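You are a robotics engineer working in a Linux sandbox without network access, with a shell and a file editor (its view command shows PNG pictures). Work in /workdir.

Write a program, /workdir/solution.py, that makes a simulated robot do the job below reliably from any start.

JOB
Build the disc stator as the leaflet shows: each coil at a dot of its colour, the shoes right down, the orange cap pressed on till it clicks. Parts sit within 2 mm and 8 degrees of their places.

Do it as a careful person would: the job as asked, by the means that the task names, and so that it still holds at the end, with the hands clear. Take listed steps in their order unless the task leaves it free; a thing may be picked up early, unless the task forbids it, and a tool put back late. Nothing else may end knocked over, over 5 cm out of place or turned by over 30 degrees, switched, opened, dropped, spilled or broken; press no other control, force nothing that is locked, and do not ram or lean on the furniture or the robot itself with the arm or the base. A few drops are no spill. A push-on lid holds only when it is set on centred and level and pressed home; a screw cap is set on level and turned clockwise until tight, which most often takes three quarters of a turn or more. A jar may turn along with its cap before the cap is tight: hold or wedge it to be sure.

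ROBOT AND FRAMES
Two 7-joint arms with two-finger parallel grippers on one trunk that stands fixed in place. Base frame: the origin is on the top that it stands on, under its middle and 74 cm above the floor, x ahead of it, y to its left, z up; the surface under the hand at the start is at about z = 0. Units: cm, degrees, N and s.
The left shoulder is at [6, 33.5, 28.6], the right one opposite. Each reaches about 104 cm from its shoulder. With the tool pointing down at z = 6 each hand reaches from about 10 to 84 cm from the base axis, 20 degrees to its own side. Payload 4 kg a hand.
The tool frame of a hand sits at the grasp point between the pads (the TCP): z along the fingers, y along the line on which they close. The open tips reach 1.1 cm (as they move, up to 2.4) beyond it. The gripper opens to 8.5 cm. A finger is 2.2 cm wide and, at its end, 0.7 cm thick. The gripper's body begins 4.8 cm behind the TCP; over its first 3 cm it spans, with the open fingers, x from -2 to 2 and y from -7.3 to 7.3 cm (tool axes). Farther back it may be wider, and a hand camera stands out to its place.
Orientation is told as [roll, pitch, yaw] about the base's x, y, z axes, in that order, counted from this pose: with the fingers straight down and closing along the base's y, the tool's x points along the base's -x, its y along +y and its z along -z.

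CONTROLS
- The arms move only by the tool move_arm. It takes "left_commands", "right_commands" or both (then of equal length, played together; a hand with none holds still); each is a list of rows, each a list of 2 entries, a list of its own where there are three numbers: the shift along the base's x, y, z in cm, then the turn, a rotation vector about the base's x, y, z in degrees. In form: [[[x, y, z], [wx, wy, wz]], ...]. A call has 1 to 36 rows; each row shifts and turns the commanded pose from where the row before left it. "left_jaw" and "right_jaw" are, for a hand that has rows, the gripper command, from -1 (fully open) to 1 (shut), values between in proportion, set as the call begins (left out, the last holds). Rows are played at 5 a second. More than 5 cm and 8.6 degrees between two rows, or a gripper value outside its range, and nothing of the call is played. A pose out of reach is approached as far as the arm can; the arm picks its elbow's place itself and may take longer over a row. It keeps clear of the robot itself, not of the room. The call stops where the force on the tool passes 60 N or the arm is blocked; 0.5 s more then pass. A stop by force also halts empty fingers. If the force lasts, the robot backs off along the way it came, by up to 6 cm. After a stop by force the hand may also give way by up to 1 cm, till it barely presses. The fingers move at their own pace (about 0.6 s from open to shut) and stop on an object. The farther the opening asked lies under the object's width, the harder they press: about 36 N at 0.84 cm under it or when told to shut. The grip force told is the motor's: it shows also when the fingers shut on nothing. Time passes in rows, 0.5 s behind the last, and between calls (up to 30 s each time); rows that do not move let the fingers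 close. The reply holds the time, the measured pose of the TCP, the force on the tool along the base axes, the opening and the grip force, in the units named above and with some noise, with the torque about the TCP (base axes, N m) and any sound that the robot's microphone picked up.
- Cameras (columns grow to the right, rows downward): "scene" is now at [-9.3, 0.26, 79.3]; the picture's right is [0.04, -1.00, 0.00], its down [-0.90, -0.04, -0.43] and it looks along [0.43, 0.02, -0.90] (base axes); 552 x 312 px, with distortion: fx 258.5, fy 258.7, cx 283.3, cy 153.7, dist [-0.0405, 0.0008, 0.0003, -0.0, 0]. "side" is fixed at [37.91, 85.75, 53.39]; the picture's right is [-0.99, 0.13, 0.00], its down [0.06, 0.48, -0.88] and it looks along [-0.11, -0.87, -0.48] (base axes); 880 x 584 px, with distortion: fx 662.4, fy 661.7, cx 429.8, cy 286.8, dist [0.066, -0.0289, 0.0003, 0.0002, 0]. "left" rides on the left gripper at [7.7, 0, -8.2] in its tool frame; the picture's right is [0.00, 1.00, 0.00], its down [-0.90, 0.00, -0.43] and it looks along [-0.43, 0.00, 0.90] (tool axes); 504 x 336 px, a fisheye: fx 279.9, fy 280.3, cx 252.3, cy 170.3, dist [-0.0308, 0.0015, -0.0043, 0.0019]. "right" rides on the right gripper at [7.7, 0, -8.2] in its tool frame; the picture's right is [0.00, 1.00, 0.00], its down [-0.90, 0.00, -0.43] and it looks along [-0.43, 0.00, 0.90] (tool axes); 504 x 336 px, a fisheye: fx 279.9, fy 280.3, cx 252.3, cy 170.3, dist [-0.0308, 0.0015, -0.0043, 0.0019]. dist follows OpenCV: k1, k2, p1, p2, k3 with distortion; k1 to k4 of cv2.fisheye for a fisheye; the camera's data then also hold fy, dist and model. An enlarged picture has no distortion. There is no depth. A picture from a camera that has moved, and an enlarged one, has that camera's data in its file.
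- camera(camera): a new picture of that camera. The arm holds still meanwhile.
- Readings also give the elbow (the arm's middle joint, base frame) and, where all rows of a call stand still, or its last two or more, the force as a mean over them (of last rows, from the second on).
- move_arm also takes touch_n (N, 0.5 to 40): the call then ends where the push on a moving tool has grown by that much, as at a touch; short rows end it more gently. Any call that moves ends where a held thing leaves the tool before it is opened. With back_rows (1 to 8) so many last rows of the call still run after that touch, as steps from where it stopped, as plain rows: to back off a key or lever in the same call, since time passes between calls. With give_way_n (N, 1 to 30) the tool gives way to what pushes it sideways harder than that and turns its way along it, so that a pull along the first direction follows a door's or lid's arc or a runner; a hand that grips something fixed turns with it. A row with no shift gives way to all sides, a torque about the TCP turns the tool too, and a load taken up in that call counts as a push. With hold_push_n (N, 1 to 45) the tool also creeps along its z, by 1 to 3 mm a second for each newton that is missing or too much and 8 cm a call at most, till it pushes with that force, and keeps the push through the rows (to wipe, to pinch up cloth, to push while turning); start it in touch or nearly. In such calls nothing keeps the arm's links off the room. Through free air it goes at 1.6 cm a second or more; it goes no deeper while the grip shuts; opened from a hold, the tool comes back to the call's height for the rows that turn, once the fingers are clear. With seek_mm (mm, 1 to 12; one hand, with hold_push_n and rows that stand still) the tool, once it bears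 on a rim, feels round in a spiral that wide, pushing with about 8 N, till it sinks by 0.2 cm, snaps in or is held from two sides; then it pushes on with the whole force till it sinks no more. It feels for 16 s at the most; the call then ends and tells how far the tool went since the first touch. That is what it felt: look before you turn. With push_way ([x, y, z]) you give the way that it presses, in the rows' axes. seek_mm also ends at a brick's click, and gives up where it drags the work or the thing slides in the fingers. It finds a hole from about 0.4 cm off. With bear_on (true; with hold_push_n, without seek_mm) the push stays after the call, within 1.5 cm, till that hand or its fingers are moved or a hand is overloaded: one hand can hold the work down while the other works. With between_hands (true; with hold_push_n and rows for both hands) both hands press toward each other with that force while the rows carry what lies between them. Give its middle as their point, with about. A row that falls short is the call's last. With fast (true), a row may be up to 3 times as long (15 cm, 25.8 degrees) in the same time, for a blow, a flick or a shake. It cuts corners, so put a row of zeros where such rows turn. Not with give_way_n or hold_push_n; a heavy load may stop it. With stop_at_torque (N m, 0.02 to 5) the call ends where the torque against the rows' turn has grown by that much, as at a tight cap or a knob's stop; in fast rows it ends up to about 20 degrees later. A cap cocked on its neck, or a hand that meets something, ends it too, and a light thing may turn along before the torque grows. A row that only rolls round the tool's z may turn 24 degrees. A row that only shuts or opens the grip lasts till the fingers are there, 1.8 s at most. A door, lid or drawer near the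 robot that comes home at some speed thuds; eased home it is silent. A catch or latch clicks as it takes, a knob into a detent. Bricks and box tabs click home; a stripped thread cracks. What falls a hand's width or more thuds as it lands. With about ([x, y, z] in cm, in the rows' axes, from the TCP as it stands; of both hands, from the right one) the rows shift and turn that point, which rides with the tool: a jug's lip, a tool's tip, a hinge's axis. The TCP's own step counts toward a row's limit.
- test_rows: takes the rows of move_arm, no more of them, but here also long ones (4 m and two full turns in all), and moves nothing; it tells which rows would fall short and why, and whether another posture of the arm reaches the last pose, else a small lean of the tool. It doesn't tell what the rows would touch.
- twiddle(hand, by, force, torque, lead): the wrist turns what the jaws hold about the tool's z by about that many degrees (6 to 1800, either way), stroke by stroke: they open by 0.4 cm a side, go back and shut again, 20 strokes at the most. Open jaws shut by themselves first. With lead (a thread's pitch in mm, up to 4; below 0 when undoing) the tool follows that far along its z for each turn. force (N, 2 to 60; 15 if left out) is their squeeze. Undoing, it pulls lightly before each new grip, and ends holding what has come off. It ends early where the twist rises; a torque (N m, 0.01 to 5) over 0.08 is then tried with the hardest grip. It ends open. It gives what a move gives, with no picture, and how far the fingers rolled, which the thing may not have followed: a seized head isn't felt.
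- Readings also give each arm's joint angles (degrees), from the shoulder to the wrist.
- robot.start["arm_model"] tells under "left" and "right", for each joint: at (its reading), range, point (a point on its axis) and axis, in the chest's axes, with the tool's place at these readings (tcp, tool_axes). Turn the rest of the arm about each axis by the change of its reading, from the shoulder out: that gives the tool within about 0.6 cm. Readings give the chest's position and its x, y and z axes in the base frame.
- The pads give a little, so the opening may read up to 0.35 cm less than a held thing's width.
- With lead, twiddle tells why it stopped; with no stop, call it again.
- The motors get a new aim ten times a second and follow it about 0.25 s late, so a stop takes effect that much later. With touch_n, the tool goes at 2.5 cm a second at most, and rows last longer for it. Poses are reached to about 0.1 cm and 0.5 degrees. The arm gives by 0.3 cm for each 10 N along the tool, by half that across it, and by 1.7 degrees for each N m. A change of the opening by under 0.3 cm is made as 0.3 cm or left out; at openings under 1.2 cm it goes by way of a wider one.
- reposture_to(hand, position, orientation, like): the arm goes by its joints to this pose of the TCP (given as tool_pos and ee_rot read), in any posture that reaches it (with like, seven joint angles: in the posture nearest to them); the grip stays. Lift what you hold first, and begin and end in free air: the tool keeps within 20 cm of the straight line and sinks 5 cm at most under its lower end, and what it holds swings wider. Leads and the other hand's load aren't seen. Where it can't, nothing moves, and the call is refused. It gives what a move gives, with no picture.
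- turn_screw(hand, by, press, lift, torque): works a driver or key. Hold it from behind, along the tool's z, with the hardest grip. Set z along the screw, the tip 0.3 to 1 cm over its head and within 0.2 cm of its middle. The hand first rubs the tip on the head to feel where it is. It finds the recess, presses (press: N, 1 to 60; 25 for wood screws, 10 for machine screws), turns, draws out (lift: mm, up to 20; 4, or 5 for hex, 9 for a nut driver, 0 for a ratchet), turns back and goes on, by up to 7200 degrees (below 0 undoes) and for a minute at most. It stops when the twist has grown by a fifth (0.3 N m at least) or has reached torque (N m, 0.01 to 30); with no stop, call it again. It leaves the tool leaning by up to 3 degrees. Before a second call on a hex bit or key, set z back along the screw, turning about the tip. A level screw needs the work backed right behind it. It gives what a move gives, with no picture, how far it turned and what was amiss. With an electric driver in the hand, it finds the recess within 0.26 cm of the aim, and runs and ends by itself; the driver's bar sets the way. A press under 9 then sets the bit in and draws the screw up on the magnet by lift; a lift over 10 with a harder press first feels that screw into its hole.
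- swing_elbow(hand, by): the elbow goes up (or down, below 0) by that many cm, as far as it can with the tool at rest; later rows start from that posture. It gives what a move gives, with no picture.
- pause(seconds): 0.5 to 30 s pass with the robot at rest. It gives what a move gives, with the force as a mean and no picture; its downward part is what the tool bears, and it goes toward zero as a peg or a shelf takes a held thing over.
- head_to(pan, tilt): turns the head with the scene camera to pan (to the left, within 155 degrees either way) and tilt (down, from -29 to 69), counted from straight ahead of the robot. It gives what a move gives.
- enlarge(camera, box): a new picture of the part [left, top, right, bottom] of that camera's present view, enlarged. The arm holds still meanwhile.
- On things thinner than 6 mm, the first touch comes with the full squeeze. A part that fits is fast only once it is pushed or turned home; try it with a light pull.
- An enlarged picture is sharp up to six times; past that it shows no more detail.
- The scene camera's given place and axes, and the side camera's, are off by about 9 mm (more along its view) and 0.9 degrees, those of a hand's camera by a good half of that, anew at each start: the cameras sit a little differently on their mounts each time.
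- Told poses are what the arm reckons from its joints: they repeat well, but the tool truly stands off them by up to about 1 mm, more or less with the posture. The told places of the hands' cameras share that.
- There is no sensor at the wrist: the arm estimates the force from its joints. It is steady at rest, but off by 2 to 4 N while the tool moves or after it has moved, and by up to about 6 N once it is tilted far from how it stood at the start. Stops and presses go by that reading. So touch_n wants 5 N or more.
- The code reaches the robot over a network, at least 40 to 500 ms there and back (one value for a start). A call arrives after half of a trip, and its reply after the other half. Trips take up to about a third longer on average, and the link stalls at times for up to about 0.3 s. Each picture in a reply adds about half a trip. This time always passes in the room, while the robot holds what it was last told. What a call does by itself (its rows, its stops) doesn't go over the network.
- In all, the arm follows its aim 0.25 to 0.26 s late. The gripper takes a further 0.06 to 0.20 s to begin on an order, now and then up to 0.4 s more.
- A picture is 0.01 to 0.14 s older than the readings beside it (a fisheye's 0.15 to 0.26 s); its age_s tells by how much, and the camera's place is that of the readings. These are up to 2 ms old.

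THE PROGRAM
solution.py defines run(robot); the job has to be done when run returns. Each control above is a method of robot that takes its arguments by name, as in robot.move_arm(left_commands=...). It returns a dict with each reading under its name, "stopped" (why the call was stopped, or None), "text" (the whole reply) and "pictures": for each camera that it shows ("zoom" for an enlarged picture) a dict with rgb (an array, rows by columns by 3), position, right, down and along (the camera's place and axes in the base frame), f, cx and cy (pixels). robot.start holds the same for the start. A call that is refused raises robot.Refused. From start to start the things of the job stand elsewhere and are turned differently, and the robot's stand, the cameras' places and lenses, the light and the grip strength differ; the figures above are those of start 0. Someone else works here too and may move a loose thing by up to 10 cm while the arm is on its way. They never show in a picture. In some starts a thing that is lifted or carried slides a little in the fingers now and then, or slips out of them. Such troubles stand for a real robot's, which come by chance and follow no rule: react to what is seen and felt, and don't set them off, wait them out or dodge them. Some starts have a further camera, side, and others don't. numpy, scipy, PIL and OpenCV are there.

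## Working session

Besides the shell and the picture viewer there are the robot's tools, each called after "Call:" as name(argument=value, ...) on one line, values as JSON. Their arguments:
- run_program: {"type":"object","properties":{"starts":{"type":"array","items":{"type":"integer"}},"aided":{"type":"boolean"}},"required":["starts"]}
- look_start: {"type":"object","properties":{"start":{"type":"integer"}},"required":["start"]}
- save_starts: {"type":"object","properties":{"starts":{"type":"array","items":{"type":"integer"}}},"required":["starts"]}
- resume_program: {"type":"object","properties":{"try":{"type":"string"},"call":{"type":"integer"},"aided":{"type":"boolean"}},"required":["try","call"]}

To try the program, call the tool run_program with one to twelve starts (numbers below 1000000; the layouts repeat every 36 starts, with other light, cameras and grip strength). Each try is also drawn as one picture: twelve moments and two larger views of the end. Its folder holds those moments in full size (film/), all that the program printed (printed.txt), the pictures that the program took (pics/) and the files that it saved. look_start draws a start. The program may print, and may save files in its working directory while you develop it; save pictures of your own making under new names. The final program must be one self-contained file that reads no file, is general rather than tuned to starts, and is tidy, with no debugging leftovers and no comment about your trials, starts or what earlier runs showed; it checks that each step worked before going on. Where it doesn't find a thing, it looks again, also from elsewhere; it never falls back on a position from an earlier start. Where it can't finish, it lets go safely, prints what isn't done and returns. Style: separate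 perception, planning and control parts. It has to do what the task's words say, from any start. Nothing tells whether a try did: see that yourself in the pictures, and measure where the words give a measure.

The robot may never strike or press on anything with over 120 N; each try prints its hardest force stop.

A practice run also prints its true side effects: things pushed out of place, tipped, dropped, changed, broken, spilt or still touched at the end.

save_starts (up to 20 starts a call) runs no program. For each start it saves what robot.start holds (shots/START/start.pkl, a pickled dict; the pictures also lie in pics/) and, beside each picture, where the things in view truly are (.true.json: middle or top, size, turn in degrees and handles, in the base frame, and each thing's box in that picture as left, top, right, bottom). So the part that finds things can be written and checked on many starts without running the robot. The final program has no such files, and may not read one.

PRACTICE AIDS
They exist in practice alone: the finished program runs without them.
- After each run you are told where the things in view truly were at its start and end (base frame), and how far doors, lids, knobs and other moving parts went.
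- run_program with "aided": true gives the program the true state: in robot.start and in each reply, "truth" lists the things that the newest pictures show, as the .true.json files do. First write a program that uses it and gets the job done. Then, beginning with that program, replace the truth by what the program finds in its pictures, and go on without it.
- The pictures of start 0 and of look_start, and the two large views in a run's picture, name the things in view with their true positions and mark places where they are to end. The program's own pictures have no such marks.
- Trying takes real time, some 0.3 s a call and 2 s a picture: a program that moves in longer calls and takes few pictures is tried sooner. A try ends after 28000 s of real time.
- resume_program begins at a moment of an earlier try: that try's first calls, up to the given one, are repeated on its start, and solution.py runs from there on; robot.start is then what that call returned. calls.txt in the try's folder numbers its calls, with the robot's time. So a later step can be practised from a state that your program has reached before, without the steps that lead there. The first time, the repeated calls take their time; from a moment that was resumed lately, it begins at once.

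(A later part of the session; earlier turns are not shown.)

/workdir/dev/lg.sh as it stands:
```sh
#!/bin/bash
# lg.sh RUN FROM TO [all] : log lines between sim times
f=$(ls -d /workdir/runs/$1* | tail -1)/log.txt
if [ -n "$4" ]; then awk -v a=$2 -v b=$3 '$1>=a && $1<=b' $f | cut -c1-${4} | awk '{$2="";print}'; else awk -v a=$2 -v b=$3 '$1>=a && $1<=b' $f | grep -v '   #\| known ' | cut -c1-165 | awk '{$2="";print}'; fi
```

```bash
cd /workdir; cat src/s3*; sed -n 1,100p src/s2* | head -90; tail -30 src/s1*
```

```text
# =============================================================================
# Perception: finding things
# =============================================================================

RESTING = (1.0, 1.0, 0.1, 1.5, 1.5, 10.0)       # slack of a thing on a known floor
STANDING = (1.0, 1.0, 0.8, 1.5, 1.5, 10.0)      # slack of an upright thing on any floor
LOOSE = (1.0, 1.0, 0.6, 6.0, 6.0, 10.0)         # slack where the floor is not sure
UNSURE = (1.0, 1.0, 1.0, 3.0, 3.0, 10.0)        # slack where the camera's place is not sure
NESTED = (0.2, 0.2, 0.1, 0.15, 0.15, 1.5)       # slack of the yoke in its nest
HELD = (0.12, 0.05, 0.1, 0.7, 1.2, 1.5)         # slack of a thing in the fingers, in the tool's axes
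PROPPED = (1.0, 1.0, 0.8, 12.0, 12.0, 12.0)     # slack of a thing that leans on others


def matches(view, shape, centre, reach, others=(), floors=(0.0,), rests=None, slack=RESTING):
    """Ways in which a thing of this shape may lie near a point, the best first; upright unless rests are given."""
    found = []
    for floor, rotations in itertools.product(floors, rests or shape.rests[:1]):
        upright = rotations is shape.rests[0]
        for pose in guesses(view, shape, centre, reach, rotations, floor, 3 if upright else 2):
            thing = Thing(shape, pose)
            if painted(view, thing, others) > 0.15:
                play = slack if upright else np.maximum(slack, (0, 0, 0, 4, 4, 0))
                found.append(judged([view], fit([view], thing, play, others, reach=0.15 * shape.radius ** 0.8), others))
    return sorted(found, key=credit, reverse=True)


def judged(views, thing, others):
    """The fitted thing, marked down where its faces do not look as they should, or the stator shows through it."""
    grey = thing.shape.paint == "grey"
    looks = np.mean([min(1.0, painted(view, thing, others) / (0.85 if grey else 0.5))
                     * (smoothness(view, thing) if grey else 1) for view in views]) ** 2
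    if thing.shape.period == 360:
        through = max((view.backdrop.shows_through(thing) for view in views if view.backdrop), default=0)
        looks *= np.clip(1 - 1.3 * (through - 0.3) / max(thing.score, 0.1), 0, 1)
    return Thing(thing.shape, thing.pose, thing.score * looks, evidence=thing.evidence * looks)


def credit(thing):
    return thing.evidence * (1.0 if thing.upright else 0.9)


def refit(view, thing):
    """A thing in the hand that took the view, also where it has slid or turned in the fingers."""
    axes = view.tool[:3, :3]

    def unlikeliness(part):
        x, _, z = (part.middle - thing.middle) @ axes
        return 0.3 * abs(x) + max(0.2 * z, -0.5 * z) + 0.008 * min(12, angle_between(part.pose, thing.pose))

    slips = itertools.product((0, -0.4, 0.4), (0, 0.4, 0.8, -0.4), (0, -9, 9, -18, 18))
    tries = [Thing(thing.shape, make_pose(thing.middle + axes @ (x, 0, z), spin(tilt * axes[:, 1]))
                   @ shifted(thing.pose, -thing.middle)) for x, z, tilt in slips]
    found = []
    for part in sorted(tries, key=unlikeliness):
        found.append(fit([view], part, HELD, (), axes, 0.35))
        if found[-1].score > 0.76:
            break
    return max(found, key=lambda part: part.score - unlikeliness(part))


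def enclosure(field, near, far):
    """How well each pixel is enclosed by edges that face it from between two distances."""
    logs = []
    for way in turn(Z, np.arange(0, 360, 30))[:, :2, 0]:
        ray = np.zeros((2 * int(far) + 3,) * 2, np.uint8)
        cv2.line(ray, *(np.rint(int(far) + 1 + length * way).astype(int) for length in (near, far)), 1)
        facing = cv2.dilate(field @ doubled(way).astype(np.float32), ray)
        logs.append(np.log(np.clip(facing, 0.04, 0.5)))
    return np.exp(np.mean(logs, axis=0))


def blobs(view, shape, centre, radius, others, count, floor=0.0):
    """The likeliest places of a shape within radius of a point: patches of its paint, with edges all round."""
    cell = max(shape.radius / 18, 0.8 / view.scale(centre))
    size = shape.radius / cell
    level = np.array([*centre[:2], floor + 0.7 * shape.height])
    colours, points = view.plan_view(level, int(radius / cell + 1.5 * size), cell)
    paint = likeness(colours, shape.paint) * view.shows(points)
    if shape.paint == "grey":
        field = cv2.GaussianBlur(edge_field(colours), (0, 0), 1.0)
        contrast = enclosure(field, 0.4 * size, size) * cv2.GaussianBlur(paint, (0, 0), 0.25 * size) ** 2
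        contrast = cv2.GaussianBlur(contrast, (0, 0), 0.12 * size) - 0.12
    else:
        contrast = cv2.GaussianBlur(paint, (0, 0), 0.5 * size) - cv2.GaussianBlur(paint, (0, 0), 1.1 * size)
    peak = (contrast >= cv2.dilate(contrast, np.ones((int(1.4 * size) | 1,) * 2))) & (contrast > 0.025)
    places = points[peak][np.argsort(-contrast[peak])]
    places = places[np.linalg.norm(places[:, :2] - centre[:2], axis=1) < radius]
    return places[view.clear(places, others) & view.clear(view.on_level(view.project(places), floor), others)][:count]


def distinct(things):
    """The things that do not overlap a better one, the best first."""
    kept = []
    for thing in sorted(things, key=lambda thing: -thing.score):
        if all(distance(thing.middle, other.middle) > 0.8 * (thing.shape.half.min() + other.shape.half.min())
               for other in kept):
            kept.append(thing)
    return kept


def sightings(view, shape, centre, radius, others=(), count=5, rests=None, slack=RESTING):
    """The things of a shape that a picture shows on the table within radius of a point."""
    if shape.radius > 5:
        return distinct(matches(view, shape, centre, radius, others))
    found = [matches(view, shape, place, 0.6 * shape.radius, others, rests=rests, slack=slack)[:1]
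             for place in blobs(view, shape, centre, radius, others, count)]
    return distinct(sum(found, []))


def tiles(pixels, size, zoom=3.3):
    """Overlapping boxes, each to be enlarged, that cover the given pixels of a picture."""
    box = size / zoom
    low, high = pixels.min(0), pixels.max(0)
    counts = np.ceil((high - low - box) / (0.82 * box)).astype(int) + 1
    lines = [np.clip(np.linspace(low[k], high[k] - box[k], max(1, counts[k])), 0, size[k] - box[k]) for k in (0, 1)]
    corners = [np.array(corner) for corner in itertools.product(*lines)]
    return [(*corner, *(corner + box)) for corner in corners
            if np.all((pixels > corner + 0.1 * box) & (pixels < corner + 0.9 * box), axis=1).sum() > 2]


def find_leaflet(view, nest):
    """The leaflet, which stands near the nest, faces it and shows its face to the camera."""
    poses = np.array([flat_pose(*nest.pose[:2, 3], 0, yaw) @ flat_pose(away, aside) @ LEAFLET_LEAN
                      for yaw in range(0, 360, 3) for away in np.arange(12, 34, 1.5)
                      for aside in np.arange(-12, 13, 1.5)])
    poses = poses[(unit(view.eye - poses[:, :3, 3]) * poses[:, :3, 2]).sum(1) > 0.25]
    points = carry(poses, LEAFLET.points)
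    pixels = view.project(points)
    way = unit(view.project(carry(poses, LEAFLET.points + 0.01 * LEAFLET.tangents)) - pixels)
    columns, rows = np.clip(np.rint(pixels), 0, view.size - 1).astype(int).transpose(2, 0, 1)
    facing = -(cv2.GaussianBlur(view.edges, (0, 0), 1.4)[rows, columns] * doubled(way)).sum(-1)
    scores = (facing * view.shows(points)).mean(1)
    found = [fit([view], Thing(LEAFLET, pose), (3, 3, 0.3, 0.7, 0.7, 5), reach=1.5)
             for pose in poses[np.argsort(-scores)[:15]]]
    return max(found, key=lambda thing: thing.score)


def dot_colours(views, yoke):
    """The colour of each tooth's dot; there are two of each."""
    dots = carry(yoke.pose, np.array([DOT_RADIUS * slot[:3, 0] + (PLATE_TOP + 0.01) * Z for slot in SLOTS]))
    votes = {colour: sum(likeness(view.colours(view.project(dots)), colour) * view.clear(dots, [yoke])
                         for view in views) for colour in COIL_COLOURS}
    return max(set(itertools.permutations(COIL_COLOURS * 2)),
               key=lambda order: sum(votes[colour][k] for k, colour in enumerate(order)))


def calibrate(views, yokes):
    """How a hand's camera sits off its told place, in the tool's frame, and the yoke's pose.

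    Each view comes with the yoke as it was fitted in that view alone.
    """
    first, middle = yokes[0].pose, make_pose(YOKE.middle)
    seen = [yoke.pose @ flat_pose(0, 0, 0, round(wrap(yaw_of(first) - yaw_of(yoke.pose)) / 60) * 60) for yoke in yokes]
    tools = np.array([view.tool for view in views])

    def unpack(x):
        return make_pose(x[:3], spin(x[3:6])), flat_pose(x[6], x[7], 0, x[8])

    def misses(x):
        mount, pose = unpack(x)
        offsets = inverse(pose @ middle) @ tools @ mount @ inverse(tools) @ seen @ middle
        return np.concatenate([x[:6] / 0.45, *offsets[:, :3, 3] / 0.07, *spin_of(offsets[:, :3, :3]) / (0.5, 0.5, 0.25)])

    return unpack(least_squares(misses, [0] * 6 + [*first[:2, 3], yaw_of(first)], loss="soft_l1").x)


# =============================================================================
# Perception: measuring things in pictures
# =============================================================================

FINEST = 27.0       # pixels to a centimetre; finer pictures are shrunk, which evens out their grain
# Paints as: hue, spread of the hue, least saturation.
HUES = {"red": (0, 11, 0.39), "orange": (22, 9, 0.52), "yellow": (45, 13, 0.45), "green": (135, 50, 0.22),
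        "blue": (218, 18, 0.35), "beige": (45, 30, 0.08)}


def likeness(rgb, paint):
    """How much each colour of an array looks like a paint, from 0 to 1."""
    hsv = cv2.cvtColor(np.asarray(rgb, np.float32).reshape(-1, 1, 3), cv2.COLOR_RGB2HSV)
    hue, saturation, value = hsv.reshape(np.shape(rgb)).T
    if paint == "plain":
        return np.clip((0.5 - saturation) / 0.15, 0, 1).T
    if paint == "grey":
        return (np.clip((0.19 - saturation) / 0.07, 0, 1) * np.interp(value, (28, 46, 190, 230), (0, 1, 1, 0))).T
    middle, spread, least = HUES[paint]
    glare = np.clip((value - 205) / 45, 0, 1)       # in which warm colours turn pale and yellowish
    hue, saturation = hue / (1 + 0.22 * glare * (hue < 90)), saturation / (1 - 0.6 * glare)
    like = np.clip(2 - 1.5 * np.abs(wrap(hue - middle)) / spread, 0, 1)
    like *= np.clip(0.5 + 2.5 * (saturation / least - 1), 0, 1) * np.clip(value / 15 - 1, 0, 1)
    return like.T


def tint_of(picture):
    """A camera's colour cast, from a picture that mostly shows the grey table."""
    rgb = np.asarray(picture["rgb"], np.float32).reshape(-1, 3) + 1
    return np.median(rgb / rgb.mean(1, keepdims=True), axis=0)


def edge_field(colours):
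    """Two maps whose product with (cos 2a, sin 2a) tells how plainly a sharp edge faces the direction a."""
    def slopes(blur):
        smooth = cv2.GaussianBlur(colours, (0, 0), blur)
        return np.array([cv2.Sobel(smooth, cv2.CV_32F, k, 1 - k, scale=1 / 8) for k in (1, 0)])

    fine = slopes(0.6)
    (xx, yy), xy = np.square(fine).sum(3), (fine[0] * fine[1]).sum(2)
    energy = xx + yy + 1e-6
    sharp = np.minimum(energy, np.square(fine - slopes(3.0)).sum((0, 3)))
    grain = np.clip(np.percentile(sharp[::3, ::3], 30), 0.1, 4)
    strength = sharp / (sharp + 9 * grain) / energy
    return np.dstack([(xx - yy) * strength, 2 * xy * strength]).astype(np.float32)


def doubled(ways):
    """The (cos 2a, sin 2a) of unit vectors."""
    return np.stack([ways[..., 0] ** 2 - ways[..., 1] ** 2, 2 * ways[..., 0] * ways[..., 1]], -1)


def sample(image, pixels):
    pixels = np.clip(pixels, -1e4, 1e4).astype(np.float32)
    values = cv2.remap(image, pixels.reshape(len(pixels), -1, 2), None, cv2.INTER_LINEAR,
                       borderMode=cv2.BORDER_REPLICATE)
    return values.reshape(*pixels.shape[:-1], -1)


class View:
    """A picture and the camera that took it."""

    def __init__(self, picture, tint, correction=np.eye(4), tool=None, screens=(), away=np.inf):
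        axes = Rotation.from_matrix(np.transpose([picture[k] for k in ("right", "down", "along")]))
        self.told = make_pose(picture["position"], axes.as_matrix())
        self.pose = correction @ self.told
        rgb = np.asarray(picture["rgb"], np.float32) / tint
        shrink = min(1.0, FINEST * away / picture["f"])
        self.size = np.rint(np.array(rgb.shape[1::-1]) * shrink).astype(int)
        self.rgb = cv2.GaussianBlur(cv2.resize(rgb, self.size, interpolation=cv2.INTER_AREA), (0, 0), 0.7)
        shrink = self.size / rgb.shape[1::-1]
        self.focal = shrink * (picture["f"], picture.get("fy", picture["f"]))
        self.centre = shrink * (picture["cx"] + 0.5, picture["cy"] + 0.5) - 0.5
        self.fisheye = picture.get("model") == "fisheye"
        self.dist = np.asarray(picture.get("dist", np.zeros(5)))
        self.tool = tool            # the pose of the hand that carries the camera
        self.screens = screens      # that hand's fingers
        self.backdrop = None        # the stator, where loose parts are looked for on it

    @property
    def eye(self):
        return self.pose[:3, 3]

    @cached_property
    def edges(self):
        return edge_field(self.rgb)

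    def bend(self, flat):
        """The lens's effect on ideal picture coordinates."""
        r = np.maximum(np.linalg.norm(flat, axis=-1, keepdims=True), 1e-9)
# =============================================================================

CAMERA = np.array([7.7, 0.0, -8.2])     # in the tool's frame
HALF_FINGER = 1.1
FINGER = Shape("finger", "plain", [     # from the middle of its tip's inner edge, outward along +y
    Prism(oblong(1.2, 0.42) + (0, 0.37), -3.9, 0.05), Prism(oblong(0.9, 0.7) + (0, 0.7), -3.9, -0.5),
    Prism(oblong(2.0, 2.0) + (0, 1.7), -10, -3.6)], step=2)


def finger_reach(opening):
    """How far the finger tips stand beyond the tool's point."""
    return np.sqrt(5.715 ** 2 - (opening / 2 - 0.63) ** 2) - 3.295


def fingers(tool, opening):
    tip = make_pose((0, opening / 2, finger_reach(opening)))
    return [Thing(FINGER, tool @ flat_pose(0, 0, 0, yaw) @ tip) for yaw in (0, 180)]


def hand_balls(opening):
    """Balls (x, y, z, radius) in the tool's frame that cover the hand and the wrist."""
    y, tip = opening / 2, finger_reach(max(opening - 1.4, 0))
    finger = [(x, y + 0.35, tip - 0.35, 0.35) for x in (-0.75, 0, 0.75)]
    finger += [(x, y + 0.65, tip - back, 0.7) for x in (-0.4, 0.4) for back in (1.3, 2.4, 3.5)]
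    finger += [(0, y + 1.6, tip - 5.2, 1.9), (0, 3.4 + 0.21 * opening, -5.5, 2.2), (0, 2.5, -7.5, 3.0)]
    body = [(0, 0, -z, 4.4) for z in (11, 16, 21, 26, 31)]
    body += [(8.3, 0, -9.4, 2.1), (5.5, 0, -11, 2.0), (4.6, 0, -15.5, 3.2), (-3.8, 0, -9.2, 2.5)]
    return np.vstack([finger, np.array(finger) * (1, -1, 1, 1), body])
```

```bash
cd /workdir; for d in runs/021_*; do echo $d; grep PRINT $d/log.txt | grep -v GAP | cut -c1-110 | awk '{$2="";print}'; done; cat dev/ends.py
```

```text
runs/021_start10
143.3  PRINT Trying again: the insulating disc does not lie as it seemed to.
147.2  PRINT Trying again: the insulating disc is not where it was.
744.1  PRINT Trying again: the pole shoe is not where it was.
947.7  PRINT The stator is built.
runs/021_start11
755.6  PRINT Trying again: the pole shoe is not where it was.
848.8  PRINT Trying again: the pole shoe does not lie as it seemed to.
863.2  PRINT Trying again: the pole shoe is not where it was.
1033.3  PRINT The stator is built.
runs/021_start112
261.8  PRINT Trying again: the yellow coil slipped out of the fingers.
452.4  PRINT Trying again: the pole shoe slipped out of the fingers.
654.9  PRINT Trying again: the fingers did not shut on the pole shoe.
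885.0  PRINT The stator is built.
runs/021_start13
614.3  PRINT Trying again: the pole shoe slipped out of the fingers.
912.4  PRINT Trying again: the pole shoe does not lie as it seemed to.
932.8  PRINT Trying again: the pole shoe does not lie as it seemed to.
951.5  PRINT Trying again: the pole shoe does not lie as it seemed to.
1139.2  PRINT The stator is built.
runs/021_start14
649.1  PRINT Trying again: the pole shoe is not where it was.
825.9  PRINT The stator is built.
runs/021_start16
140.1  PRINT Trying again: the insulating disc does not lie as it seemed to.
144.5  PRINT Trying again: the insulating disc is not where it was.
514.7  PRINT Trying again: the pole shoe slipped out of the fingers.
616.0  PRINT Trying again: the pole shoe slipped out of the fingers.
766.4  PRINT Trying again: the pole shoe is not where it was.
951.9  PRINT The stator is built.
runs/021_start18
166.6  PRINT Trying again: the yellow coil slipped out of the fingers.
286.1  PRINT Trying again: the yellow coil slipped out of the fingers.
447.6  PRINT Trying again: the pole shoe could not be measured.
511.1  PRINT Trying again: the pole shoe slipped out of the fingers.
564.5  PRINT Trying again: the pole shoe slipped out of the fingers.
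869.7  PRINT The stator is built.
runs/021_start21
306.6  PRINT Trying again: the yellow coil does not lie as it seemed to.
312.1  PRINT Trying again: the yellow coil is not where it was.
470.3  PRINT Trying again: the pole shoe slipped out of the fingers.
696.6  PRINT Trying again: the pole shoe is not where it was.
918.8  PRINT The stator is built.
runs/021_start23
151.8  PRINT Trying again: the blue coil does not lie as it seemed to.
156.8  PRINT Trying again: the blue coil is not where it was.
218.9  PRINT Trying again: the red coil slipped out of the fingers.
337.7  PRINT Trying again: the yellow coil slipped out of the fingers.
814.7  PRINT The stator is built.
runs/021_start24
805.9  PRINT The stator is built.
runs/021_start6
901.1  PRINT The stator is built.
runs/021_start8
135.5  PRINT Trying again: the insulating disc does not lie as it seemed to.
139.4  PRINT Trying again: the insulating disc is not where it was.
747.9  PRINT The stator is built.
# ends.py RUN : last picture of each start
import sys; sys.path.insert(0,'/workdir/dev')
from t import *
ims=[]
for d in sorted(glob.glob(f'/workdir/runs/{sys.argv[1]}_*')):
    f=sorted(glob.glob(d+'/pics/*.png'))[-1]; im=cv2.imread(f); im=np.clip(im*(200/np.percentile(im,95)),0,255).astype('u1')
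    ims.append(label(cv2.resize(im,(400,400*im.shape[0]//im.shape[1])),d.split('_')[-1]))
mosaic(ims,'/tmp/m.png',3 if len(ims)<7 else 4,400 if len(ims)<7 else 330)
```

```bash
cd /workdir; python dev/ends.py 021 && ls runs/021_start11 runs/021_start11/film; grep -c -i "refused" runs/021_*/log.txt; grep -c reposture runs/021_*/log.txt
```

```text
runs/021_start11:
calls.txt
film
film.png
log.pkl
log.txt
pics
printed.txt
solution.py
states.txt

runs/021_start11/film:
00_0s.png
01_28s.png
02_76s.png
03_117s.png
04_170s.png
05_236s.png
06_338s.png
07_476s.png
08_656s.png
09_768s.png
10_908s.png
11_1034s.png
runs/021_start10/log.txt:0
runs/021_start11/log.txt:0
runs/021_start112/log.txt:0
runs/021_start13/log.txt:0
runs/021_start14/log.txt:0
runs/021_start16/log.txt:0
runs/021_start18/log.txt:0
runs/021_start21/log.txt:0
runs/021_start23/log.txt:0
runs/021_start24/log.txt:0
runs/021_start6/log.txt:0
runs/021_start8/log.txt:0
runs/021_start10/log.txt:2
runs/021_start11/log.txt:4
runs/021_start112/log.txt:2
runs/021_start13/log.txt:2
runs/021_start14/log.txt:2
runs/021_start16/log.txt:2
runs/021_start18/log.txt:2
runs/021_start21/log.txt:2
runs/021_start23/log.txt:2
runs/021_start24/log.txt:2
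runs/021_start6/log.txt:6
runs/021_start8/log.txt:2
```

```bash
cd /workdir; dev/lg.sh 021_start11 735 880 | cut -c1-220; echo; dev/lg.sh 021_start14 635 680 | cut -c1-220
```

```text
738.6  refit 466 pole shoe [37.81, 3.36, 2.56] yaw 41.1 tilt 0.7 s 0.75 slid [-0.12, -0.09, 0.08] [0.1, -0.4, -1.0]
745.4  HANDLE pole shoe [37.95, 3.34, 0.0] yaw 40.0 tilt 0.0 s 1.00 after call 321
745.4  plan ('left', 'seat', [57.1, -5.9, 2.8], 'lean 0', 'w 2.64 cost 1')
749.0  inspected 468 pole shoe [38.07, 3.45, 0.0] yaw 39.9 tilt 0.0 s 0.80 [(0.8, 0), (0.44, 49), (0.43, 44), (0.41, 53)]
749.0  plan ('left', 'seat', [57.1, -5.9, 2.8], 'lean 0', 'w 2.64 cost 1')
752.4  confirmed pole shoe [38.04, 3.47, 0.0] yaw 38.8 tilt 0.0 s 0.75
761.7  refit 481 pole shoe [57.0, -5.89, 5.0] yaw -0.1 tilt 0.9 s 0.67 slid [-0.0, 0.01, 0.31] [0.1, -0.5, -0.4]
761.7  fit measure_yoke [481] yoke [52.95, -5.86, 0.16] yaw -1.0 tilt 0.0 s 0.52 moved [0.1, -0.02, 0.16] [0.0, 0.0, -0.1]
761.7  fit measure_yoke [481] yoke [52.95, -5.86, 0.16] yaw -0.9 tilt 0.0 s 0.52 moved [0.1, -0.02, 0.16] [0.0, 0.0, -3.0]
761.7  fit measure_yoke [481] yoke [52.96, -5.87, 0.15] yaw -4.0 tilt 0.0 s 0.34 moved [0.1, -0.04, 0.15] [0.0, 0.0, -0.1]
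761.7  fit measure_yoke [481] yoke [52.96, -5.86, 0.16] yaw -1.0 tilt 0.0 s 0.52 moved [-0.25, -0.02, 0.16] [0.0, 0.0, -0.2]
761.7  fit measure_yoke [481] yoke [52.79, -5.76, -0.04] yaw -0.3 tilt 0.0 s 0.39 moved [0.28, 0.07, -0.04] [0.0, -0.0, 0.5]
761.7  fit measure_yoke [481] yoke [52.95, -5.85, 0.16] yaw -0.9 tilt 0.0 s 0.52 moved [0.09, -0.37, 0.16] [0.0, 0.0, -0.1]
761.7  fit measure_yoke [481] yoke [52.95, -5.86, 0.16] yaw -1.0 tilt 0.0 s 0.52 moved [0.1, 0.32, 0.16] [0.0, 0.0, -0.2]
761.7  fit measure_yoke [481] yoke [52.95, -5.87, 0.16] yaw 5.7 tilt 0.0 s 0.40 moved [0.1, -0.03, 0.16] [0.0, 0.0, -0.5]
761.7  fit measure_yoke [481] yoke [52.96, -5.87, 0.15] yaw -7.0 tilt 0.0 s 0.39 moved [0.1, -0.04, 0.15] [0.0, 0.0, 0.8]
764.7  refit 492 pole shoe [57.19, -5.91, 4.62] yaw -0.7 tilt 0.3 s 0.67 slid [-0.0, 0.03, -0.01] [0.1, 0.2, -0.3]
764.7  fit measure_yoke [492] yoke [52.91, -5.84, 0.1] yaw -1.1 tilt 0.0 s 0.52 moved [-0.04, 0.02, 0.1] [0.0, 0.0, -0.1]
764.7  fit measure_yoke [492] yoke [52.92, -5.85, 0.09] yaw -0.3 tilt 0.0 s 0.48 moved [-0.03, 0.01, 0.09] [0.0, 0.0, -2.3]
764.7  fit measure_yoke [492] yoke [52.92, -5.85, 0.09] yaw -2.7 tilt 0.0 s 0.39 moved [-0.03, 0.0, 0.09] [0.0, 0.0, 1.3]
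764.7  fit measure_yoke [492] yoke [52.92, -5.84, 0.1] yaw -1.1 tilt 0.0 s 0.52 moved [-0.38, 0.02, 0.1] [0.0, 0.0, -0.1]
764.7  fit measure_yoke [492] yoke [52.91, -5.84, 0.1] yaw -1.1 tilt 0.0 s 0.52 moved [0.31, 0.01, 0.1] [0.0, 0.0, -0.1]
764.7  fit measure_yoke [492] yoke [52.91, -5.83, 0.1] yaw -1.1 tilt 0.0 s 0.52 moved [-0.04, -0.33, 0.1] [0.0, 0.0, -0.1]
764.7  fit measure_yoke [492] yoke [52.92, -5.84, 0.1] yaw -1.2 tilt 0.0 s 0.52 moved [-0.03, 0.36, 0.1] [0.0, 0.0, -0.2]
764.7  fit measure_yoke [492] yoke [52.92, -5.85, 0.09] yaw 6.0 tilt 0.0 s 0.37 moved [-0.03, 0.0, 0.09] [0.0, 0.0, -0.0]
764.7  fit measure_yoke [492] yoke [52.92, -5.84, 0.11] yaw -7.2 tilt 0.0 s 0.37 moved [-0.03, 0.01, 0.11] [0.0, 0.0, 0.8]
769.8  PRINT GAP pole shoe 0.82 entry 1.1
787.6  PRINT GAP after seek -0.08
790.2  fit measure_yoke [503] yoke [52.86, -5.85, 0.01] yaw -1.3 tilt 0.0 s 0.53 moved [-0.05, -0.01, 0.01] [0.0, 0.0, -0.2]
790.2  fit measure_yoke [503] yoke [52.86, -5.86, 0.0] yaw 1.3 tilt 0.0 s 0.41 moved [-0.05, -0.02, 0.0] [-0.0, 0.0, -0.6]
790.2  fit measure_yoke [503] yoke [52.86, -5.85, 0.01] yaw -1.5 tilt 0.0 s 0.52 moved [-0.05, -0.01, 0.01] [0.0, 0.0, 2.5]
790.2  fit measure_yoke [503] yoke [52.86, -5.85, 0.02] yaw -1.2 tilt 0.0 s 0.53 moved [-0.4, -0.01, 0.02] [0.0, 0.0, -0.1]
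790.2  fit measure_yoke [503] yoke [52.86, -5.85, 0.01] yaw -1.3 tilt 0.0 s 0.53 moved [0.3, -0.02, 0.01] [0.0, 0.0, -0.2]
790.2  fit measure_yoke [503] yoke [52.86, -5.85, 0.01] yaw -1.3 tilt 0.0 s 0.53 moved [-0.06, -0.36, 0.01] [0.0, 0.0, -0.2]
790.2  fit measure_yoke [503] yoke [52.86, -5.85, 0.02] yaw -1.3 tilt 0.0 s 0.53 moved [-0.05, 0.34, 0.02] [0.0, 0.0, -0.2]
790.2  fit measure_yoke [503] yoke [52.86, -5.86, -0.0] yaw 5.9 tilt 0.0 s 0.41 moved [-0.05, -0.02, -0.0] [-0.0, 0.0, 0.0]
790.2  fit measure_yoke [503] yoke [52.86, -5.86, 0.01] yaw -7.7 tilt 0.0 s 0.42 moved [-0.05, -0.02, 0.01] [-0.0, 0.0, 0.4]
790.2  PRINT GAP seated 0.74 [-0.01 0.01 0.06] [-0.3 0.4 -0.9]
790.2  HANDLE connectio [56.29, 8.35, 0.0] yaw -0.0 tilt 0.0 s 0.79 after call 337
790.2  plan ('left', 'seat', [52.9, -5.9, 2.8], 'lean 0', 'w 2.82 cost 0')
793.4  inspected 517 connectio [56.3, 8.14, 0.0] yaw 0.0 tilt 0.0 s 0.94 [(0.94, 2)]
793.4  plan ('left', 'seat', [52.9, -5.9, 2.8], 'lean 0', 'w 2.82 cost 0')
799.3  confirmed connectio [56.29, 8.14, 0.0] yaw 0.0 tilt 0.0 s 0.86
807.4  refit 523 connectio [53.0, -5.79, 6.87] yaw -1.5 tilt 0.3 s 0.79 slid [-0.07, 0.03, -0.02] [-0.2, -0.4, 0.0]
807.4  fit measure_yoke [523] yoke [52.86, -5.8, 0.06] yaw -1.1 tilt 0.0 s 0.48 moved [-0.0, 0.05, 0.06] [0.0, 0.0, 0.2]
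807.4  fit measure_yoke [523] yoke [52.85, -5.8, 0.05] yaw 1.1 tilt 0.0 s 0.35 moved [-0.02, 0.05, 0.05] [-0.0, -0.0, -0.6]
807.4  fit measure_yoke [523] yoke [52.85, -5.8, 0.06] yaw -3.4 tilt 0.0 s 0.35 moved [-0.01, 0.05, 0.06] [0.0, -0.0, 0.9]
807.4  fit measure_yoke [523] yoke [52.87, -5.8, 0.06] yaw -1.1 tilt 0.0 s 0.48 moved [-0.35, 0.06, 0.06] [0.0, 0.0, 0.2]
807.4  fit measure_yoke [523] yoke [52.86, -5.8, 0.06] yaw -1.1 tilt 0.0 s 0.48 moved [0.34, 0.04, 0.06] [0.0, -0.0, 0.2]
807.4  fit measure_yoke [523] yoke [52.86, -5.8, 0.06] yaw -1.1 tilt 0.0 s 0.48 moved [-0.01, -0.3, 0.06] [-0.0, 0.0, 0.2]
807.4  fit measure_yoke [523] yoke [52.86, -5.8, 0.06] yaw -1.1 tilt 0.0 s 0.48 moved [0.01, 0.4, 0.06] [0.0, 0.0, 0.2]
807.4  fit measure_yoke [523] yoke [52.85, -5.8, 0.06] yaw 5.0 tilt 0.0 s 0.39 moved [-0.01, 0.05, 0.06] [0.0, -0.0, -0.7]
807.4  fit measure_yoke [523] yoke [52.85, -5.8, 0.06] yaw -7.4 tilt 0.0 s 0.39 moved [-0.01, 0.05, 0.06] [-0.0, -0.0, 0.8]
809.3  refit 534 connectio [52.88, -5.87, 5.89] yaw -1.0 tilt 0.5 s 0.80 slid [-0.03, -0.03, 0.0] [-0.2, -0.1, 0.0]
809.3  fit measure_yoke [534] yoke [52.9, -5.82, 0.04] yaw -1.1 tilt 0.0 s 0.50 moved [0.04, -0.01, 0.04] [0.0, -0.0, -0.0]
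809.3  fit measure_yoke [534] yoke [52.89, -5.82, 0.03] yaw 1.0 tilt 0.0 s 0.37 moved [0.03, -0.02, 0.03] [0.0, -0.0, -0.9]
809.3  fit measure_yoke [534] yoke [52.89, -5.82, 0.04] yaw -3.3 tilt 0.0 s 0.38 moved [0.03, -0.01, 0.04] [0.0, -0.0, 0.7]
809.3  fit measure_yoke [534] yoke [52.9, -5.82, 0.04] yaw -1.1 tilt 0.0 s 0.50 moved [-0.31, -0.01, 0.04] [0.0, -0.0, -0.0]
809.3  fit measure_yoke [534] yoke [52.89, -5.82, 0.04] yaw -1.0 tilt 0.0 s 0.50 moved [0.39, -0.02, 0.04] [0.0, -0.0, 0.0]
809.3  fit measure_yoke [534] yoke [52.9, -5.82, 0.04] yaw -1.1 tilt 0.0 s 0.50 moved [0.03, -0.36, 0.04] [0.0, -0.0, 0.0]
809.3  fit measure_yoke [534] yoke [52.9, -5.82, 0.04] yaw -1.1 tilt 0.0 s 0.50 moved [0.05, 0.33, 0.04] [0.0, -0.0, -0.0]
809.3  fit measure_yoke [534] yoke [52.88, -5.82, 0.04] yaw 5.0 tilt 0.0 s 0.39 moved [0.03, -0.02, 0.04] [0.0, -0.0, -0.9]
809.3  fit measure_yoke [534] yoke [52.88, -5.82, 0.03] yaw -7.5 tilt 0.0 s 0.39 moved [0.02, -0.02, 0.03] [0.0, -0.0, 0.6]
813.9  PRINT GAP connection ring 0.7 entry 2.5
816.5  fit measure_yoke [545] yoke [52.93, -5.79, 0.04] yaw -1.1 tilt 0.0 s 0.54 moved [0.03, 0.02, 0.04] [0.0, -0.0, -0.0]
816.5  fit measure_yoke [545] yoke [52.9, -5.8, 0.04] yaw 1.7 tilt 0.0 s 0.41 moved [0.0, 0.02, 0.04] [0.0, -0.0, -0.3]
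816.5  fit measure_yoke [545] yoke [52.91, -5.79, 0.05] yaw -3.1 tilt 0.0 s 0.43 moved [0.01, 0.02, 0.05] [0.0, -0.0, 0.9]
816.5  fit measure_yoke [545] yoke [52.93, -5.79, 0.04] yaw -1.1 tilt 0.0 s 0.54 moved [-0.32, 0.03, 0.04] [0.0, -0.0, -0.1]
816.5  fit measure_yoke [545] yoke [52.92, -5.79, 0.05] yaw -1.1 tilt 0.0 s 0.54 moved [0.37, 0.02, 0.05] [0.0, -0.0, -0.0]
816.5  fit measure_yoke [545] yoke [52.93, -5.79, 0.04] yaw -1.1 tilt 0.0 s 0.54 moved [0.02, -0.32, 0.04] [-0.0, -0.0, -0.0]
816.5  fit measure_yoke [545] yoke [52.93, -5.79, 0.04] yaw -1.1 tilt 0.0 s 0.54 moved [0.04, 0.37, 0.04] [0.0, -0.0, -0.0]
816.5  fit measure_yoke [545] yoke [52.91, -5.79, 0.05] yaw 4.9 tilt 0.0 s 0.44 moved [0.01, 0.02, 0.05] [0.0, -0.0, -1.0]
816.5  fit measure_yoke [545] yoke [52.91, -5.79, 0.04] yaw -7.5 tilt 0.0 s 0.45 moved [0.01, 0.02, 0.04] [0.0, -0.0, 0.6]
816.5  PRINT GAP seated 0.8 [-0.04 -0.02 0.06] [ 0. -0. -0.]
816.5  HANDLE lock cap [67.02, 12.73, 0.0] yaw 0.0 tilt 0.0 s 0.86 after call 353
816.5  plan ('left', 'seat', [52.9, -5.8, 4.1], 'lean 0', 'w 2.88 cost 0')
824.2  inspected 559 lock cap [66.89, 12.52, 0.0] yaw -0.0 tilt 0.0 s 0.81 [(0.81, 0)]
824.2  plan ('left', 'seat', [52.9, -5.8, 4.1], 'lean 0', 'w 2.88 cost 0')
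830.4  confirmed lock cap [66.92, 12.53, 0.0] yaw 0.0 tilt 0.0 s 0.86
838.7  refit 565 lock cap [52.88, -5.81, 6.55] yaw -0.8 tilt 0.3 s 0.72 slid [-0.0, 0.04, 0.32] [0.1, 0.0, 0.0]
838.7  fit measure_yoke [565] yoke [52.85, -5.82, 0.0] yaw -1.1 tilt 0.0 s 0.46 moved [-0.08, -0.03, 0.0] [0.0, -0.0, -0.0]
838.7  fit measure_yoke [565] yoke [52.84, -5.82, -0.01] yaw 1.5 tilt 0.0 s 0.34 moved [-0.09, -0.03, -0.01] [0.0, -0.0, -0.4]
838.7  fit measure_yoke [565] yoke [52.84, -5.82, -0.01] yaw -3.2 tilt 0.0 s 0.36 moved [-0.09, -0.03, -0.01] [0.0, -0.0, 0.9]
838.7  fit measure_yoke [565] yoke [52.85, -5.82, 0.0] yaw -1.1 tilt 0.0 s 0.46 moved [-0.43, -0.02, 0.0] [0.0, -0.0, -0.0]
838.7  fit measure_yoke [565] yoke [52.85, -5.82, 0.0] yaw -1.1 tilt 0.0 s 0.46 moved [0.27, -0.04, 0.0] [0.0, -0.0, 0.0]
838.7  fit measure_yoke [565] yoke [52.85, -5.82, 0.0] yaw -1.1 tilt 0.0 s 0.46 moved [-0.08, -0.38, 0.0] [0.0, -0.0, -0.0]
838.7  fit measure_yoke [565] yoke [52.85, -5.82, 0.0] yaw -1.1 tilt 0.0 s 0.46 moved [-0.07, 0.32, 0.0] [0.0, -0.0, -0.0]
838.7  fit measure_yoke [565] yoke [52.84, -5.82, -0.01] yaw 5.2 tilt 0.0 s 0.36 moved [-0.09, -0.03, -0.01] [0.0, -0.0, -0.7]
838.7  fit measure_yoke [565] yoke [52.84, -5.83, -0.01] yaw -7.2 tilt 0.0 s 0.37 moved [-0.09, -0.04, -0.01] [0.0, -0.0, 0.9]
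841.5  refit 576 lock cap [52.94, -5.83, 5.81] yaw -1.3 tilt 0.3 s 0.69 slid [-0.03, -0.02, 0.0] [-0.0, -0.1, 0.0]
841.5  fit measure_yoke [576] yoke [52.88, -5.82, 0.03] yaw -1.1 tilt 0.0 s 0.46 moved [0.03, 0.0, 0.03] [0.0, -0.0, 0.1]
841.5  fit measure_yoke [576] yoke [52.87, -5.82, 0.02] yaw 1.3 tilt 0.0 s 0.34 moved [0.01, -0.01, 0.02] [0.0, -0.0, -0.6]
841.5  fit measure_yoke [576] yoke [52.87, -5.82, 0.03] yaw -3.4 tilt 0.0 s 0.35 moved [0.02, -0.0, 0.03] [0.0, -0.0, 0.7]
841.5  fit measure_yoke [576] yoke [52.89, -5.82, 0.04] yaw -1.1 tilt 0.0 s 0.46 moved [-0.31, 0.01, 0.04] [0.0, 0.0, 0.0]
841.5  fit measure_yoke [576] yoke [52.88, -5.82, 0.03] yaw -1.1 tilt 0.0 s 0.46 moved [0.38, -0.0, 0.03] [0.0, -0.0, 0.1]
841.5  fit measure_yoke [576] yoke [52.88, -5.81, 0.03] yaw -1.1 tilt 0.0 s 0.46 moved [0.03, -0.34, 0.03] [-0.0, -0.0, 0.1]
841.5  fit measure_yoke [576] yoke [52.88, -5.82, 0.03] yaw -1.1 tilt 0.0 s 0.46 moved [0.04, 0.35, 0.03] [0.0, -0.0, 0.0]
841.5  fit measure_yoke [576] yoke [52.87, -5.82, 0.03] yaw 5.2 tilt 0.0 s 0.36 moved [0.02, -0.0, 0.03] [0.0, -0.0, -0.7]
841.5  fit measure_yoke [576] yoke [52.87, -5.82, 0.02] yaw -7.5 tilt 0.0 s 0.36 moved [0.02, -0.0, 0.02] [0.0, -0.0, 0.7]
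846.0  PRINT GAP lock cap 0.95 entry 1.2
863.8  PRINT GAP after seek 0.11
871.7  PRINT GAP touch 0.11
873.3  PRINT GAP press 15 0 0.08
874.9  PRINT GAP press 25 1 -0.02
877.0  fit measure_yoke [587] yoke [52.84, -5.81, 0.02] yaw -1.1 tilt 0.0 s 0.45 moved [-0.04, 0.0, 0.02] [0.0, -0.0, 0.0]
877.0  fit measure_yoke [587] yoke [52.83, -5.82, 0.0] yaw 1.3 tilt 0.0 s 0.34 moved [-0.05, -0.0, 0.0] [0.0, -0.0, -0.6]
877.0  fit measure_yoke [587] yoke [52.83, -5.82, 0.01] yaw -2.6 tilt 0.0 s 0.37 moved [-0.05, -0.01, 0.01] [0.0, -0.0, 1.5]
877.0  fit measure_yoke [587] yoke [52.85, -5.81, 0.03] yaw -1.1 tilt 0.0 s 0.45 moved [-0.38, 0.02, 0.03] [0.0, 0.0, -0.0]
877.0  fit measure_yoke [587] yoke [52.84, -5.81, 0.02] yaw -1.0 tilt 0.0 s 0.44 moved [0.3, -0.0, 0.02] [0.0, -0.0, 0.0]
877.0  fit measure_yoke [587] yoke [52.84, -5.81, 0.03] yaw -1.1 tilt 0.0 s 0.45 moved [-0.05, -0.34, 0.03] [0.0, -0.0, -0.0]
877.0  fit measure_yoke [587] yoke [52.84, -5.81, 0.02] yaw -1.1 tilt 0.0 s 0.45 moved [-0.04, 0.35, 0.02] [0.0, -0.0, -0.0]
877.0  fit measure_yoke [587] yoke [52.83, -5.82, 0.02] yaw 5.2 tilt 0.0 s 0.35 moved [-0.05, -0.0, 0.02] [0.0, -0.0, -0.7]
877.0  fit measure_yoke [587] yoke [52.83, -5.82, 0.0] yaw -7.3 tilt 0.0 s 0.34 moved [-0.06, -0.01, 0.0] [0.0, -0.0, 0.7]
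877.0  PRINT GAP seated 0.82 [0.04 0.01 0.16] [ 0.2 0.2 -0. ]

638.8  PRINT GAP pole shoe 0.0 entry 1.1
641.3  fit measure_yoke [388] yoke [29.22, 22.17, 0.06] yaw 30.1 tilt 0.0 s 0.60 moved [0.0, -0.02, 0.06] [-0.0, -0.0, 0.1]
641.3  fit measure_yoke [388] yoke [29.23, 22.16, 0.06] yaw 31.6 tilt 0.0 s 0.49 moved [0.01, -0.03, 0.06] [-0.0, -0.0, -1.4]
641.3  fit measure_yoke [388] yoke [29.23, 22.16, 0.06] yaw 29.4 tilt 0.0 s 0.59 moved [0.01, -0.02, 0.06] [-0.0, -0.0, 2.5]
641.3  fit measure_yoke [388] yoke [29.22, 22.17, 0.06] yaw 30.1 tilt 0.0 s 0.60 moved [-0.3, -0.19, 0.06] [-0.0, -0.0, 0.1]
641.3  fit measure_yoke [388] yoke [29.22, 22.17, 0.06] yaw 30.1 tilt 0.1 s 0.60 moved [0.3, 0.16, 0.06] [-0.0, -0.1, 0.1]
641.3  fit measure_yoke [388] yoke [29.21, 22.21, 0.04] yaw 30.0 tilt 0.1 s 0.61 moved [0.16, -0.28, 0.04] [0.0, -0.1, 0.1]
641.3  fit measure_yoke [388] yoke [29.27, 22.04, 0.05] yaw 30.5 tilt 0.0 s 0.43 moved [-0.12, 0.15, 0.05] [0.0, 0.0, 0.6]
641.3  fit measure_yoke [388] yoke [29.23, 22.16, 0.06] yaw 36.4 tilt 0.0 s 0.46 moved [0.01, -0.02, 0.06] [-0.0, -0.0, -0.6]
641.3  fit measure_yoke [388] yoke [29.23, 22.17, 0.06] yaw 24.0 tilt 0.1 s 0.46 moved [0.01, -0.02, 0.06] [-0.0, -0.1, 1.1]
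641.3  PRINT GAP seated 0.8 [ 0. -0.06 0.03] [0.3 0.1 0.8]
641.3  HANDLE pole shoe [19.73, 56.07, 0.37] yaw 82.9 tilt 50.9 s 0.37 after call 278
641.3  plan None
649.1  PRINT Trying again: the pole shoe is not where it was.
653.9  scan [27.0, 50.0, 1.0] [] tray [27.05, 49.54, 0.0] yaw 0.1 tilt 0.0 s 0.80
666.3  scan [10.0, 50.0, 1.0] ['pole shoe [11.8, 49.18, 0.0] yaw -141.6 tilt 0.0 s 0.45'] tray [27.05, 49.54, 0.0] yaw 0.1 tilt 0.0 s 0.80
666.3  HANDLE pole shoe [11.8, 49.18, 0.0] yaw -141.6 tilt 0.0 s 0.45 after call 285
666.3  plan ('right', 'SHIFT', [23.2, 7.1, 0.0], 'lean 35', 'w 2.64 cost 36')
674.5  inspected 425 pole shoe [11.97, 48.87, 0.0] yaw -140.2 tilt 0.0 s 0.84 [(0.84, 0), (0.59, 48), (0.41, 52), (0.37, 51)]
674.5  plan ('right', 'SHIFT', [23.2, 7.1, 0.0], 'lean 35', 'w 2.64 cost 36')
```

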